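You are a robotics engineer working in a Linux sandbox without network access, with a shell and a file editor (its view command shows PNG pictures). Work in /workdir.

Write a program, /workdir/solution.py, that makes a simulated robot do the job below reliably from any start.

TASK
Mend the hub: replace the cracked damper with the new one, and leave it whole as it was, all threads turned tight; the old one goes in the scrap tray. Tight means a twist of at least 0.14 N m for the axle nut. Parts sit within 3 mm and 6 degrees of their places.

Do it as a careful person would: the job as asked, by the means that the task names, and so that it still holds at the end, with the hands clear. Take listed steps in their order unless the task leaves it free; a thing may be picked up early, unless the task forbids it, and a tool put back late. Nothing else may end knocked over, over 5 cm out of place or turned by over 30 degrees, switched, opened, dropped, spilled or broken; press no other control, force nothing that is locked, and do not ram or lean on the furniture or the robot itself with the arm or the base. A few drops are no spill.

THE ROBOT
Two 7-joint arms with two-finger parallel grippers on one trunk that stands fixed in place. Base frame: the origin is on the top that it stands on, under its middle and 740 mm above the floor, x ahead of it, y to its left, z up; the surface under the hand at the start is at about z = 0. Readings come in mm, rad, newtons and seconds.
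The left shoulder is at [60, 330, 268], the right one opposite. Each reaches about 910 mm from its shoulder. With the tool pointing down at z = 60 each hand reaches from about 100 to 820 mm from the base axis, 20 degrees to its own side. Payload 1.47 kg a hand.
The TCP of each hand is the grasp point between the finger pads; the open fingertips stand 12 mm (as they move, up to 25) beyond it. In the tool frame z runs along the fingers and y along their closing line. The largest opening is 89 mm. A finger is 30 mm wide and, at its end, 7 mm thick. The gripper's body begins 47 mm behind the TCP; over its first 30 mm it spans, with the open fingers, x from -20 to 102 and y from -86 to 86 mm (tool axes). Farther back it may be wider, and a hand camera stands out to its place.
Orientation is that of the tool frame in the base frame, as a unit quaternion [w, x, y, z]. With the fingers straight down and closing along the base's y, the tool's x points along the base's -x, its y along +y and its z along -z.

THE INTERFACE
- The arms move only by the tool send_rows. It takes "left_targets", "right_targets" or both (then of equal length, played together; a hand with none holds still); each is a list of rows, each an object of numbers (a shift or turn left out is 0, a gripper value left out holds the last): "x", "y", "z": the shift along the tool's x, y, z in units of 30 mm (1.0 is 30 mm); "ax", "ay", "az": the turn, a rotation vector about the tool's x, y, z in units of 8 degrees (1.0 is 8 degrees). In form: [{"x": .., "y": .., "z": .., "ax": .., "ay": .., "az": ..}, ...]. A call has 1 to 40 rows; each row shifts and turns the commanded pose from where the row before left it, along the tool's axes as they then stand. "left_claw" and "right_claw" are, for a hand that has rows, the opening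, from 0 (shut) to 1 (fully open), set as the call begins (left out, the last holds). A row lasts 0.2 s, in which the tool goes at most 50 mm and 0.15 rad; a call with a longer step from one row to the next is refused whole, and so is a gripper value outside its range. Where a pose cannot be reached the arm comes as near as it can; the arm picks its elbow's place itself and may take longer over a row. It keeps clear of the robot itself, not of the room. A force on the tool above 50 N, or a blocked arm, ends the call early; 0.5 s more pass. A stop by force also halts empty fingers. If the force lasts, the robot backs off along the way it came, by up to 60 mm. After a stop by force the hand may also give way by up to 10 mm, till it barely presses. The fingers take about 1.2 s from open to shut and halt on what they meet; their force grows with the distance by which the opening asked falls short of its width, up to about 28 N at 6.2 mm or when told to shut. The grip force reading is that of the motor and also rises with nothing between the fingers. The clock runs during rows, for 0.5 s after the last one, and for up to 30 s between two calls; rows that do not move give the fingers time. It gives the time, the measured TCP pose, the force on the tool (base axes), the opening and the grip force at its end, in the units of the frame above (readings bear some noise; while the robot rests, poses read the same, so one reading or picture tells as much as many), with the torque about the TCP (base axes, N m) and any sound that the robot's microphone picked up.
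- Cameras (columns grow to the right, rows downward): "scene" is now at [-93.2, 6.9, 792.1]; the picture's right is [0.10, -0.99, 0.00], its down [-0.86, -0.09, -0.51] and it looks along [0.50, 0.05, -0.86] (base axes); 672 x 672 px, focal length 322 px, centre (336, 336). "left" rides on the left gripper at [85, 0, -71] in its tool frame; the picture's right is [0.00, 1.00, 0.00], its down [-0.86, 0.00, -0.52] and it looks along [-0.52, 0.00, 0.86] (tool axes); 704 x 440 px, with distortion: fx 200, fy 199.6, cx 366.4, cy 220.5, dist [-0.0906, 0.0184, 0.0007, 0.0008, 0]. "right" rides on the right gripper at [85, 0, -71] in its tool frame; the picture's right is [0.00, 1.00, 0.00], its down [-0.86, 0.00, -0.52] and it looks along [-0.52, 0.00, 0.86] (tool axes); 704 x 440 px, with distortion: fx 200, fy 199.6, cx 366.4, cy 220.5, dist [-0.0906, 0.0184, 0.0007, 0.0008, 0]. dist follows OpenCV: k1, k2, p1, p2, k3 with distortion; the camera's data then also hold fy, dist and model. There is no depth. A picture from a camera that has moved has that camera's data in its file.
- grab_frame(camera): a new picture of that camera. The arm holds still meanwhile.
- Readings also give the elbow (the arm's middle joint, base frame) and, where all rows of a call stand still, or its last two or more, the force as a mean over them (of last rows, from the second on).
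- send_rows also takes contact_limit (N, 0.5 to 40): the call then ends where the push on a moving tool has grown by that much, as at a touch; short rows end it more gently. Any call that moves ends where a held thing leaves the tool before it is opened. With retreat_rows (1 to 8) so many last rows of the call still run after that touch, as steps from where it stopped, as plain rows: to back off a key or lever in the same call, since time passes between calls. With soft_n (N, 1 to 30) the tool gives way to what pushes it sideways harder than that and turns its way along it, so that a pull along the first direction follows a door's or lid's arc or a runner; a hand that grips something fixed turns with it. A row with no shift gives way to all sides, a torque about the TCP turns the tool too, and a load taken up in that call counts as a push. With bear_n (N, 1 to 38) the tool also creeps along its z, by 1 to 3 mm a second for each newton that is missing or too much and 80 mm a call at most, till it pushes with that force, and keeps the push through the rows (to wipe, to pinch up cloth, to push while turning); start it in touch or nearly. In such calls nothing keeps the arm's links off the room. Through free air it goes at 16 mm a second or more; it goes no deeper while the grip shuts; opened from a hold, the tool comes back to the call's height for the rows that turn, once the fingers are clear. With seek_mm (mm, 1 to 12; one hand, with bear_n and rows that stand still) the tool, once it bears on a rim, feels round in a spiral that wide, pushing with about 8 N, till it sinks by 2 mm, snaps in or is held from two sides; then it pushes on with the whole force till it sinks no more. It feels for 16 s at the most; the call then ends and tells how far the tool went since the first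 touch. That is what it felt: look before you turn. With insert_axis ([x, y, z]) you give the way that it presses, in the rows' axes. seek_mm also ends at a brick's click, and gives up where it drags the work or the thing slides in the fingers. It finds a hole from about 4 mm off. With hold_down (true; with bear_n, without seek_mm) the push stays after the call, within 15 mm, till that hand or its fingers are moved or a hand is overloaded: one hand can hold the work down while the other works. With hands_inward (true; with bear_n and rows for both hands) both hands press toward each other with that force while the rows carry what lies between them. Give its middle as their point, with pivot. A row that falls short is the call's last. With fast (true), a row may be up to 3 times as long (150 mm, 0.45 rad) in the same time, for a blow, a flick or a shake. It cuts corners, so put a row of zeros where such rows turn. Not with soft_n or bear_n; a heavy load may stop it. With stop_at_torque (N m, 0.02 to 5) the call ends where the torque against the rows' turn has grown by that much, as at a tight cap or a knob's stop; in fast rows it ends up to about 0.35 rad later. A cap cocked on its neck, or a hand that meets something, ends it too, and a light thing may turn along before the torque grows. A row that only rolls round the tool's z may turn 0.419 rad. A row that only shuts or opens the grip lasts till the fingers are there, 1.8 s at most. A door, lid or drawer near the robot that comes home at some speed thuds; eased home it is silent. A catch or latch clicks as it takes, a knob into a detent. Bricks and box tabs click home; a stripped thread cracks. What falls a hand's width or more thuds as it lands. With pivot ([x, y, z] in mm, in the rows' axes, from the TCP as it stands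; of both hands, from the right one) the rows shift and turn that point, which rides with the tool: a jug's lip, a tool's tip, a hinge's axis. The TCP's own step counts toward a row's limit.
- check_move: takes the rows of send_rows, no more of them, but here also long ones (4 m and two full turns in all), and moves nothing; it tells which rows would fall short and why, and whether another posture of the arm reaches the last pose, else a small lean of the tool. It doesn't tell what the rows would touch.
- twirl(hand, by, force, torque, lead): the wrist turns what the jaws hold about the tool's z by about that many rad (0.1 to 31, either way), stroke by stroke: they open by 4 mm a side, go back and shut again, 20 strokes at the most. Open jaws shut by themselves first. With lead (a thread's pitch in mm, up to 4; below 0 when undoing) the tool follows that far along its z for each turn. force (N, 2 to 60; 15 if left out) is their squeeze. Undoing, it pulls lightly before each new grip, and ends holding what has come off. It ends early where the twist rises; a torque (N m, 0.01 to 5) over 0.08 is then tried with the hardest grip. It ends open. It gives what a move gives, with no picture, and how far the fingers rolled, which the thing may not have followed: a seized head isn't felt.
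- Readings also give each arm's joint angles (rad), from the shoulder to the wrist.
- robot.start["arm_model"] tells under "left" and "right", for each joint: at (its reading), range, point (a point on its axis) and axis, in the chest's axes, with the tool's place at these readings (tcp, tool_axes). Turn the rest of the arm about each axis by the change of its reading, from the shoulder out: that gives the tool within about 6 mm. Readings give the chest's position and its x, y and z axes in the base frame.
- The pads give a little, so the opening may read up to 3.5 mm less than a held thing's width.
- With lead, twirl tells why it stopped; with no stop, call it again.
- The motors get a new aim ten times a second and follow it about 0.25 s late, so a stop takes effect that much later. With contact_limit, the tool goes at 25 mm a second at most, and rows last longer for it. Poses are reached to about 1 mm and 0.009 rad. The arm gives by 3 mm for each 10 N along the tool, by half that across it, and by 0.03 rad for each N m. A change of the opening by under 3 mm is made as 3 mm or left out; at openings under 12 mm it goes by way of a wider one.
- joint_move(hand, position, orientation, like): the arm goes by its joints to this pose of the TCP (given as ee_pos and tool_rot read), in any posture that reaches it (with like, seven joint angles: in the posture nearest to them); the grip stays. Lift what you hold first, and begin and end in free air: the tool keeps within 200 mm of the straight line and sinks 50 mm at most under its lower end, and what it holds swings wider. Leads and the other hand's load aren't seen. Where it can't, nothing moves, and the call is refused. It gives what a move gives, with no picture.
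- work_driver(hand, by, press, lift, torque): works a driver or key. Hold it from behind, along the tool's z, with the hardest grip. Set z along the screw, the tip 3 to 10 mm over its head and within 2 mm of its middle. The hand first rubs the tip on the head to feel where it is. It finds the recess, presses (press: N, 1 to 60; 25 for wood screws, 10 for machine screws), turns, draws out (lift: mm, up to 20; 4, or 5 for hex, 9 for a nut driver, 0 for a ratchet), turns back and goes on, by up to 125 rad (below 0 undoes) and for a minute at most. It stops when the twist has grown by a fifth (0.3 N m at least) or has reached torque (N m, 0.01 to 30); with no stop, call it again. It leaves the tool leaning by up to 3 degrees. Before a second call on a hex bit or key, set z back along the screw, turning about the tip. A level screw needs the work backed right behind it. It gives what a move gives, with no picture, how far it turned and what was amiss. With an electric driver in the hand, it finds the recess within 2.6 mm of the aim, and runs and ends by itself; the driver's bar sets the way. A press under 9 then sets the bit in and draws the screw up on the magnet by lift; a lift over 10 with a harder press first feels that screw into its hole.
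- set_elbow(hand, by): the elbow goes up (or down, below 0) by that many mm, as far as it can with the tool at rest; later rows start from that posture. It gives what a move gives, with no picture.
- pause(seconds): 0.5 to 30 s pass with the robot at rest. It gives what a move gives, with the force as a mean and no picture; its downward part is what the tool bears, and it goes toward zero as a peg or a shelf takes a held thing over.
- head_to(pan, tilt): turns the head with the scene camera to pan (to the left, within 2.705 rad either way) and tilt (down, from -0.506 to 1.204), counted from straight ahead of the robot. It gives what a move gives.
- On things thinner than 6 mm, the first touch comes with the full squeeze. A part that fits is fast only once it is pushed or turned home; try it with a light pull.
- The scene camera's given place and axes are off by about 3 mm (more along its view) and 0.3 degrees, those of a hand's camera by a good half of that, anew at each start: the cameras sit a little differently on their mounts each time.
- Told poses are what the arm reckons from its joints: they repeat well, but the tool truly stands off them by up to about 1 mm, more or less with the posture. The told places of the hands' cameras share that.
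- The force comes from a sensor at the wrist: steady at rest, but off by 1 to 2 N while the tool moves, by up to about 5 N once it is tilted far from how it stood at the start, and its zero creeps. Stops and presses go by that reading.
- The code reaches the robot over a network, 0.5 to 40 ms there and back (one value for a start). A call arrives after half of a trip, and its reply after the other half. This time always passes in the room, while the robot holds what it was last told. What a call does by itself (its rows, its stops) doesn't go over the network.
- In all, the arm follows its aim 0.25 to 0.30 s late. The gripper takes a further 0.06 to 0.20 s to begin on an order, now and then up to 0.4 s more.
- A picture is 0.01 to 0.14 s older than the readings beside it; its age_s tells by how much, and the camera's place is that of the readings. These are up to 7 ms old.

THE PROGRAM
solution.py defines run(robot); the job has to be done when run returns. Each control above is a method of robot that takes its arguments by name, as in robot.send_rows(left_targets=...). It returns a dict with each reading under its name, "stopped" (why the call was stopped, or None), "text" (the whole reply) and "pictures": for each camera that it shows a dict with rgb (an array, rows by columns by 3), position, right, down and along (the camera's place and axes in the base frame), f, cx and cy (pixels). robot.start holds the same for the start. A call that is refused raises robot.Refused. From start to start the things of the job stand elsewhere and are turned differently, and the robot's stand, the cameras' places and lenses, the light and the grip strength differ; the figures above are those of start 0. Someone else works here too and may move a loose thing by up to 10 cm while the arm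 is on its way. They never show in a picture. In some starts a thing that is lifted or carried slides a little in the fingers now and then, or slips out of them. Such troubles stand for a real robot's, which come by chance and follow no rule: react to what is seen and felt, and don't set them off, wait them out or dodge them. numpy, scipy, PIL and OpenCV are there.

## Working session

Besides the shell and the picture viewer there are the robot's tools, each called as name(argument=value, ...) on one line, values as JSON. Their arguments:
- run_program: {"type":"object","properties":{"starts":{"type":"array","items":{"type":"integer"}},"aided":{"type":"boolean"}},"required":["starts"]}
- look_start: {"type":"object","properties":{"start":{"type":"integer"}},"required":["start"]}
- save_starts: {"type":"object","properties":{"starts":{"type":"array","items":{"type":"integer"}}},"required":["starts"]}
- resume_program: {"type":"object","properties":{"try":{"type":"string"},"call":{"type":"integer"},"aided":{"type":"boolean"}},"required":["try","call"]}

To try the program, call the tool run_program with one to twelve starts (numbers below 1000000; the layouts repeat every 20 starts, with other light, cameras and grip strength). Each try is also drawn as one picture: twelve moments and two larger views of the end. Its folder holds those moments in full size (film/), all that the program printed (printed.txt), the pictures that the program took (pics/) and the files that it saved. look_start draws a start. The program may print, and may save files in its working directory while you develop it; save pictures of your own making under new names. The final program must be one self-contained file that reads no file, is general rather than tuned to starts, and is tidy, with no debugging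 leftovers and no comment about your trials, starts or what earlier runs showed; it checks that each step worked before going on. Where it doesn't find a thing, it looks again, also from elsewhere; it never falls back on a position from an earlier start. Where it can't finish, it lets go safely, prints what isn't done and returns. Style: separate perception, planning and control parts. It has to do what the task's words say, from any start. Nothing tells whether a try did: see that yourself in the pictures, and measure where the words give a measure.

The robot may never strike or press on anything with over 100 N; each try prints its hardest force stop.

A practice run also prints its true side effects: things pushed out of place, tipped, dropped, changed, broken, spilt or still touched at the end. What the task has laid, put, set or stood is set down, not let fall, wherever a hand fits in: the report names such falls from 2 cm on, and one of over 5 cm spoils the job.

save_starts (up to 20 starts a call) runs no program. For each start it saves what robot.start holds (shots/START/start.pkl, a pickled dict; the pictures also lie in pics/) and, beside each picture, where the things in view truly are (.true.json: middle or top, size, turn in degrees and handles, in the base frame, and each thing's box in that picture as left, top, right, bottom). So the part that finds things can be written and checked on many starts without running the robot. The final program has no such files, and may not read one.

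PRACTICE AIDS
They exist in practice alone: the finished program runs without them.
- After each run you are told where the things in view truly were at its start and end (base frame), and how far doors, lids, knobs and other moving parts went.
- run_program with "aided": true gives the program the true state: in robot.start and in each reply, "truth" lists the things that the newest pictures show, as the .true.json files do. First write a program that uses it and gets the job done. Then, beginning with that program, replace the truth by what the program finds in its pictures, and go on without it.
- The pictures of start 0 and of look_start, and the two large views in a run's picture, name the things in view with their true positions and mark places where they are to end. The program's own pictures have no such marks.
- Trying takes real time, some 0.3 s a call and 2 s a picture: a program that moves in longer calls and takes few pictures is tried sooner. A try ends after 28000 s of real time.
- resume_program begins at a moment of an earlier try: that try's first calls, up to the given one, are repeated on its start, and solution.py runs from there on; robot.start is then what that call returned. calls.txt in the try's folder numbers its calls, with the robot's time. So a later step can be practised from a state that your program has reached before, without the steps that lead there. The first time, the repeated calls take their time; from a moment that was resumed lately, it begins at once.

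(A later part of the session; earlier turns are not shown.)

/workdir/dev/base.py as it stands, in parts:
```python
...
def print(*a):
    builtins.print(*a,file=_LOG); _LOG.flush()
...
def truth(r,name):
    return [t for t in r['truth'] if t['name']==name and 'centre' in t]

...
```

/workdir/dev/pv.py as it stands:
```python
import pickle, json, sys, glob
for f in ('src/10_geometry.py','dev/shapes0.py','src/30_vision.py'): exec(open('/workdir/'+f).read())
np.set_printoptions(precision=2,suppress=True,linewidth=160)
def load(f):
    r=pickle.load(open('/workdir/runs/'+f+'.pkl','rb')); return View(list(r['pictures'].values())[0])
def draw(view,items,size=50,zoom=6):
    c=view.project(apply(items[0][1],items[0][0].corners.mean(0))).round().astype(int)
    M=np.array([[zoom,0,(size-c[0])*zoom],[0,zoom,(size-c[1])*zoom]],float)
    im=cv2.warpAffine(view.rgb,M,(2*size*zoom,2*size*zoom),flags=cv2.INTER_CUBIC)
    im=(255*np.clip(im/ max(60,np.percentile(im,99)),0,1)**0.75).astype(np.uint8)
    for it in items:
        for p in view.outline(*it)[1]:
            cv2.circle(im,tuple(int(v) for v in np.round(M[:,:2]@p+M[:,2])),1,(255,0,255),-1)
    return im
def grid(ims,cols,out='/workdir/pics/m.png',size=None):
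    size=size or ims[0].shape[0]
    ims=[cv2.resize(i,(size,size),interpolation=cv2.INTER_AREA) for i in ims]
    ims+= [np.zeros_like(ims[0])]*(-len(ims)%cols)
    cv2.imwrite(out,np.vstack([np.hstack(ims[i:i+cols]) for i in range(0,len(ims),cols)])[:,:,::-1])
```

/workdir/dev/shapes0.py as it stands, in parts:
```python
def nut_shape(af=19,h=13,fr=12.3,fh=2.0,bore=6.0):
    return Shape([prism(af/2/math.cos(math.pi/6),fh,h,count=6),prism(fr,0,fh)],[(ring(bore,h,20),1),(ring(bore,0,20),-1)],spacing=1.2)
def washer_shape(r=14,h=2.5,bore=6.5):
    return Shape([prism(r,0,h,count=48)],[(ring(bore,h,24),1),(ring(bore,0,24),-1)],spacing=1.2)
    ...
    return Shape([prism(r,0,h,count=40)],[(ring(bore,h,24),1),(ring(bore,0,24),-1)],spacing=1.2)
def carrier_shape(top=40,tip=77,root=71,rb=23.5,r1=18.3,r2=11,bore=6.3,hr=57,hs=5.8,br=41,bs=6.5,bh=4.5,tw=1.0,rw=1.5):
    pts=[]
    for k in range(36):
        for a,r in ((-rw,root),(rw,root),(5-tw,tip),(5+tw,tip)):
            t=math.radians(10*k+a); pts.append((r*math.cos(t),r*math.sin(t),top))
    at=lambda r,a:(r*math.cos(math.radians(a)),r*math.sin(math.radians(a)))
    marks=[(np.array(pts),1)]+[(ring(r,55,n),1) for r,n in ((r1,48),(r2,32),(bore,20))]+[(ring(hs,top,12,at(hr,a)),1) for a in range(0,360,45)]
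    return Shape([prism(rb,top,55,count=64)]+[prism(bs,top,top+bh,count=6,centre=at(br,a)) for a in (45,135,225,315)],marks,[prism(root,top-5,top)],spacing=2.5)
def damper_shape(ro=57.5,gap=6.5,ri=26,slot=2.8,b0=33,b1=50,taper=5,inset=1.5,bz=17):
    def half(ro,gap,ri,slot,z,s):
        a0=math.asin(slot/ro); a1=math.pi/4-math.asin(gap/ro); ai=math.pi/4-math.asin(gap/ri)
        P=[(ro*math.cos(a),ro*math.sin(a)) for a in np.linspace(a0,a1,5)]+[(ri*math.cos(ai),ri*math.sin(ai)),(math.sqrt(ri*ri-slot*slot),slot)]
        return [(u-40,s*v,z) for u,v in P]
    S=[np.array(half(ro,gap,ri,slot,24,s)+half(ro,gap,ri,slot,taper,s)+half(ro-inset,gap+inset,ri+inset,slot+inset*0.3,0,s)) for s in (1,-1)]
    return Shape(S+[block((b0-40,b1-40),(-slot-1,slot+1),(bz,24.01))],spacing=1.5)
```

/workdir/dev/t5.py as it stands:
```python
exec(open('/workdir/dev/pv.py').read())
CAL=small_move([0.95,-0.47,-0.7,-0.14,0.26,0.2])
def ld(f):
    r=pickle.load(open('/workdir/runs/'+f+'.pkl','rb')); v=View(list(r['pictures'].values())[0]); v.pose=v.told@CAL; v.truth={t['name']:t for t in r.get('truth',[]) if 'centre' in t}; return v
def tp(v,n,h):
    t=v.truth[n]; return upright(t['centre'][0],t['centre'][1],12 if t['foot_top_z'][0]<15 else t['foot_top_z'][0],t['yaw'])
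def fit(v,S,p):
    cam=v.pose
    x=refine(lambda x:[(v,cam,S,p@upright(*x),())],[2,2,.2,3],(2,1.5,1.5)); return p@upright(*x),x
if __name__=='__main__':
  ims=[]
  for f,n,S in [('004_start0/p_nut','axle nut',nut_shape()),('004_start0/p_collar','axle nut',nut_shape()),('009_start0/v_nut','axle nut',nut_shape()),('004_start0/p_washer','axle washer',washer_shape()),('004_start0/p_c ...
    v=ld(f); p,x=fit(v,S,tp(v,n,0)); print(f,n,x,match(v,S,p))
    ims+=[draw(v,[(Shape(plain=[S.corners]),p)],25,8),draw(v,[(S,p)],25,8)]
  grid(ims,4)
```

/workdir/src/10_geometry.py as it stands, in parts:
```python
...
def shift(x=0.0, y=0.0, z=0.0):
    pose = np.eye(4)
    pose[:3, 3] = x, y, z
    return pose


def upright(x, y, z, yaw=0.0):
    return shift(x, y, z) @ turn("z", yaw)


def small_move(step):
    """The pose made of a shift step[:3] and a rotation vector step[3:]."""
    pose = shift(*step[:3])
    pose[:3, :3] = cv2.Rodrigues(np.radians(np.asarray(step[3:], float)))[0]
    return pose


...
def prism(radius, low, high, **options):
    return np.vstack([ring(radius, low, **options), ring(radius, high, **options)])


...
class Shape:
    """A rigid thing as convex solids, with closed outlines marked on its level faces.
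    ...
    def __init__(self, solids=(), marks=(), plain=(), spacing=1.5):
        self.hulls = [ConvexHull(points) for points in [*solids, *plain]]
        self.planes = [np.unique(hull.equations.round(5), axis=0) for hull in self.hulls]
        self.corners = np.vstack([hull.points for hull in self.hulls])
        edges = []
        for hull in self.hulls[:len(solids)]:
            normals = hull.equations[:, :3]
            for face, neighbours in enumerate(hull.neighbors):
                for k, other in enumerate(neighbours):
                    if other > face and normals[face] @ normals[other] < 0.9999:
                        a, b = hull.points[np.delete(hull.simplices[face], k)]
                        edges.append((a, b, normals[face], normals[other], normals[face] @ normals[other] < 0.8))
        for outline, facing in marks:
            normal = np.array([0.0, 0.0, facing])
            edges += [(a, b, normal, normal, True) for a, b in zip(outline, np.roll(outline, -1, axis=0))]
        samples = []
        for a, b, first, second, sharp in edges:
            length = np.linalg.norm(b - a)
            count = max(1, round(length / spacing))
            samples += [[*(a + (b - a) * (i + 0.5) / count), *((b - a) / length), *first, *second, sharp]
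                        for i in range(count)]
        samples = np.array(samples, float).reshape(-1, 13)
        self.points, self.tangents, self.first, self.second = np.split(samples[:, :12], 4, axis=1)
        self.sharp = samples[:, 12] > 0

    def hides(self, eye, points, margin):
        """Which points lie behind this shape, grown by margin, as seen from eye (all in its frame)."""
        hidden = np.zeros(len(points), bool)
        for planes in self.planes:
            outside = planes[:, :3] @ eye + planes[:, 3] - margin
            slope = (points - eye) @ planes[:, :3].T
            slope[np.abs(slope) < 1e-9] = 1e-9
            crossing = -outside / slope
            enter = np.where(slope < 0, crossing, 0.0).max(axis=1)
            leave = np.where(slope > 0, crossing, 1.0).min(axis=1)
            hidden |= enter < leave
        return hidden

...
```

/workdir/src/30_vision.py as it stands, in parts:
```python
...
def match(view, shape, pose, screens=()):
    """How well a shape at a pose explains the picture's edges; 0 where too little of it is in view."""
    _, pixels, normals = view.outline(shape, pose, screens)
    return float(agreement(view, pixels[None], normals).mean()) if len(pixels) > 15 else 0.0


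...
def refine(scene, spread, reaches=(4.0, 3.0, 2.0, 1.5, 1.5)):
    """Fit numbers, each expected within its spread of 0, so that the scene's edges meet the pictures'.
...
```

View /workdir/pics/m.png

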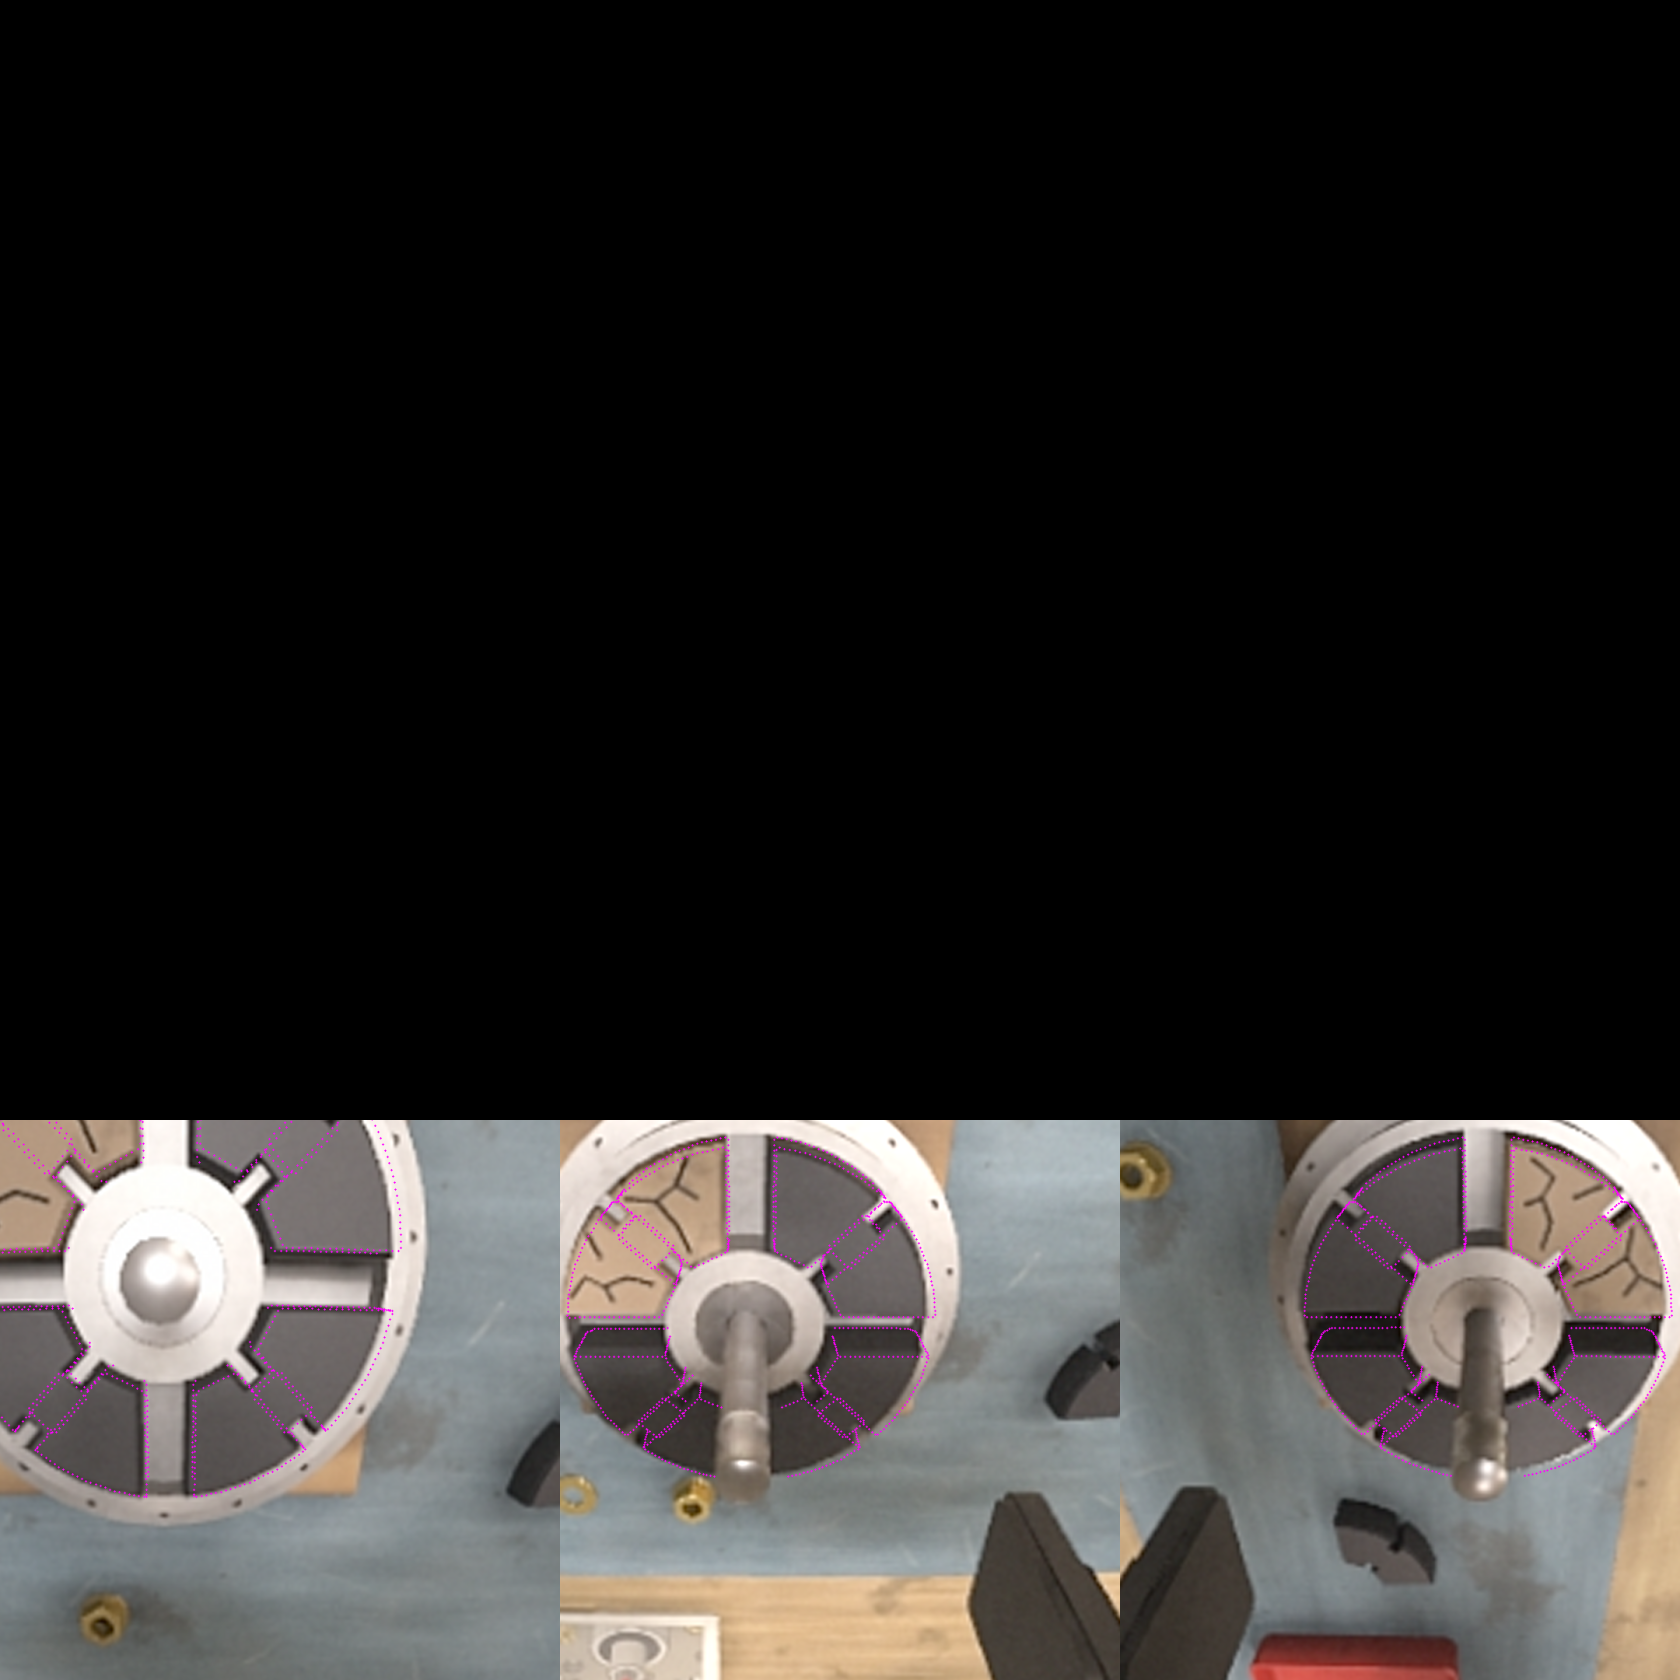

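```bash
cd /workdir && python3 - <<'E'
s=open('src/10_geometry.py').read()
old=s[s.index("        samples = np.array(samples, float).reshape(-1, 13)"):s.index("    def hides(")]
new='''        samples = np.array(samples, float).reshape(-1, 13)
        points, _, first, second = np.split(samples[:, :12], 4, axis=1)
        flush = self.holds(points + 0.2 * (first - second)) | self.holds(points + 0.2 * (second - first))
        samples = samples[~flush | self.holds(points + 0.2 * (first + second)) | (first == second).all(axis=1)]
        self.points, self.tangents, self.first, self.second = np.split(samples[:, :12], 4, axis=1)
        self.sharp = samples[:, 12] > 0

    def holds(self, points):
        return np.any([(points @ planes[:, :3].T + planes[:, 3]).max(axis=1) < 0 for planes in self.planes], axis=0)

'''
s=s.replace(old,new); open('src/10_geometry.py','w').write(s)
s=open('dev/shapes0.py').read()
s=s.replace("(-slot-1,slot+1),(bz,24.01)","(-slot,slot),(bz,24)").replace("br=41,bs=6.5,bh=4.5,tw=1.0","br=41,bs=6.25,bh=4.75,tw=0.7").replace("tip=77,root=71,rb=23.5,r1=18.3","tip=76.5,root=69.8,rb=24,r1=18.8").replace("hr=57,hs=5.8","hr=57.8,hs=6.55")
open('dev/shapes0.py','w').write(s)
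E
cat > dev/t7.py <<'E'
__name__='x'
exec(open('/workdir/dev/t5.py').read())
V=[load(f'002_start0/a{i}') for i in range(5)]+[load('004_start0/'+n) for n in('v_carrier','v_carrier2','v_washer','v_collar')]
hub=upright(284,-105,92); stack=[(Shape(plain=[prism(14,147,168),prism(11,147,185)]),upright(284,-105,0))]
S=carrier_shape()
for sp in (1e-4,3):
  def scene(x):
    sc=np.diag([1+x[10]/100,1+x[10]/100,1,1])
    return [(v,shift(*x[11+3*i:14+3*i])@v.told@small_move(x[:6]),S,hub@upright(*x[6:10])@sc,stack) for i,v in enumerate(V)]
  x=refine(scene,[2,2,2,.2,.2,.2,5,5,.01,2,sp]+[.1]*3*len(V)); print(x[:11], V[0].told[:3,:3]@x[:3])
# board level
B=[ld('004_start0/'+n) for n in ('p_nut','p_washer','p_collar')]+[ld('009_start0/'+n) for n in('v_collar','v_washer')]
cal=small_move(x[:6])
N=nut_shape(19.2,13,12.3,1.8,5.9); W=washer_shape(14,2.5,6.7)
def scene(y):
    return [(v,v.told@cal,N,tp(B[0],'axle nut',0)@upright(y[0],y[1],y[2],y[3]),()) for v in B[:3]]+[(v,v.told@cal,W,tp(B[1],'axle washer',0)@upright(y[4],y[5],y[6]),()) for v in B[1:3]]
print(refine(scene,[3,3,5,3,3,3,5]))
for v in B: print(v.eye,[(n,t['centre'],t['foot_top_z']) for n,t in v.truth.items() if 'axle' in n])
E
python3 dev/t7.py
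```

```text
[ 0.92 -0.48 -0.85 -0.14  0.27  0.2  -0.33  0.32 -0.    0.01 -0.  ] [-0.85  0.92  0.48]
[ 0.91 -0.3   0.28 -0.07  0.27  0.2  -0.32  0.32  0.    0.01 -0.66] [-0.11  0.91 -0.4 ]
[-0.78 -0.15  1.95 -0.07 -0.38 -0.54  1.65]
[ 348.09 -133.89  143.3 ] [('axle collar', [284.0, -105.0, 156.0], [147.0, 165.0]), ('axle washer', [284.0, -105.0, 166.0], [165.0, 167.0]), ('axle nut', [433.0, -136.0, 19.0], [12.0, 25.0])]
[ 348.19 -204.09  143.51] [('axle collar', [284.0, -105.0, 156.0], [147.0, 165.0]), ('axle washer', [434.0, -205.0, 13.0], [12.0, 15.0]), ('axle nut', [433.0, -136.0, 19.0], [12.0, 25.0])]
[ 348.19 -273.79  147.7 ] [('axle collar', [434.0, -275.0, 21.0], [12.0, 30.0]), ('axle washer', [434.0, -205.0, 13.0], [12.0, 15.0]), ('axle nut', [433.0, -136.0, 19.0], [12.0, 25.0])]
[ 348.04 -273.95  152.06] [('axle collar', [434.0, -275.0, 21.0], [12.0, 30.0]), ('axle washer', [434.0, -205.0, 13.0], [12.0, 15.0]), ('axle nut', [433.0, -136.0, 19.0], [12.0, 25.0])]
[ 347.14 -204.05  149.25] [('axle collar', [284.0, -106.0, 156.0], [147.0, 165.0]), ('axle washer', [434.0, -205.0, 13.0], [12.0, 15.0]), ('axle nut', [433.0, -136.0, 19.0], [12.0, 25.0])]
```

```bash
cd /workdir && cat > dev/t6.py <<'E'
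__name__='x'
exec(open('/workdir/dev/t5.py').read())
V=[ld(f) for f in ['002_start0/d0','002_start0/d1','002_start0/d2','007_start0/new0','007_start0/new1']]
H=[ld(f'004_start0/hub{i}') for i in range(4)]
D=upright(343,78,12,-132)
P=dict(ro=57,gap=6.5,ri=27,slot=2.8,b0=33,b1=50,taper=5,inset=1.5,bz=17)
axle=[(Shape(plain=[prism(6.5,100,184),prism(60,60,104)]),upright(284,-105,0))]
def scene(x,S):
    return [(v,v.told@small_move(x[:6]),S,D@upright(*x[6:10]),()) for v in V]+[(v,v.told@small_move(x[:6]),S,upright(284+x[10],-105+x[11],88,a)@shift(40),axle) for v in H[1:] for a in (45,135,225,315)]
for it in range(3):
    S=damper_shape(**P); x=refine(lambda x:scene(x,S),[2,2,2,.2,.2,.2,2,2,.2,2,1,1]); sc=scene(x,S); print(x)
    for k in P:
        vals=P[k]+0.3*np.arange(-3,4); s=[]
        for val in vals:
            S=damper_shape(**{**P,k:val}); s.append(np.mean([match(v,S,p,scr) for v,c,_,p,scr in sc]))
        P[k]=round(float(vals[np.argmax(s)]),2)
    print(P,max(s))
S=damper_shape(**P)
ims=[]
for v,c,_,p,_ in sc[:3]: ims+=[draw(v,[(Shape(plain=[S.corners]),p)],60,4),draw(v,[(S,p)],60,4)]
for v in H[1:3]:
    v.pose=v.told@small_move(x[:6]); ims+=[draw(v,[(S,upright(284+x[10],-105+x[11],88,a)@shift(40),axle) for a in (45,135,225,315)],90,4)]
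v=ld('007_start0/tray0'); ims+=[draw(v,[(Shape(plain=[S.corners]),upright(372,225,12))],70,4)]
grid(ims,3,size=500)
E
python3 dev/t6.py
```

```text
[ 1.11  0.46 -0.39  0.18  0.31 -0.38  0.44  1.06  0.16 -0.05 -0.27 -1.01]
{'ro': 56.4, 'gap': 6.5, 'ri': 27.3, 'slot': 2.5, 'b0': 33.9, 'b1': 49.7, 'taper': 5.3, 'inset': 2.1, 'bz': 16.1} 0.6582494683714979
[ 0.51  0.2   0.78  0.12  0.38 -0.33  0.87  1.61  0.11 -0.34  0.11 -1.04]
{'ro': 56.4, 'gap': 6.2, 'ri': 27.3, 'slot': 3.1, 'b0': 33.9, 'b1': 49.7, 'taper': 5.3, 'inset': 2.1, 'bz': 15.8} 0.6635519330808484
[ 0.76  0.32  0.72  0.16  0.35 -0.35  0.94  1.45 -0.1  -0.18 -0.12 -1.04]
{'ro': 56.1, 'gap': 6.2, 'ri': 27.3, 'slot': 3.1, 'b0': 33.9, 'b1': 49.4, 'taper': 5.3, 'inset': 2.1, 'bz': 15.8} 0.6653991647595594
```

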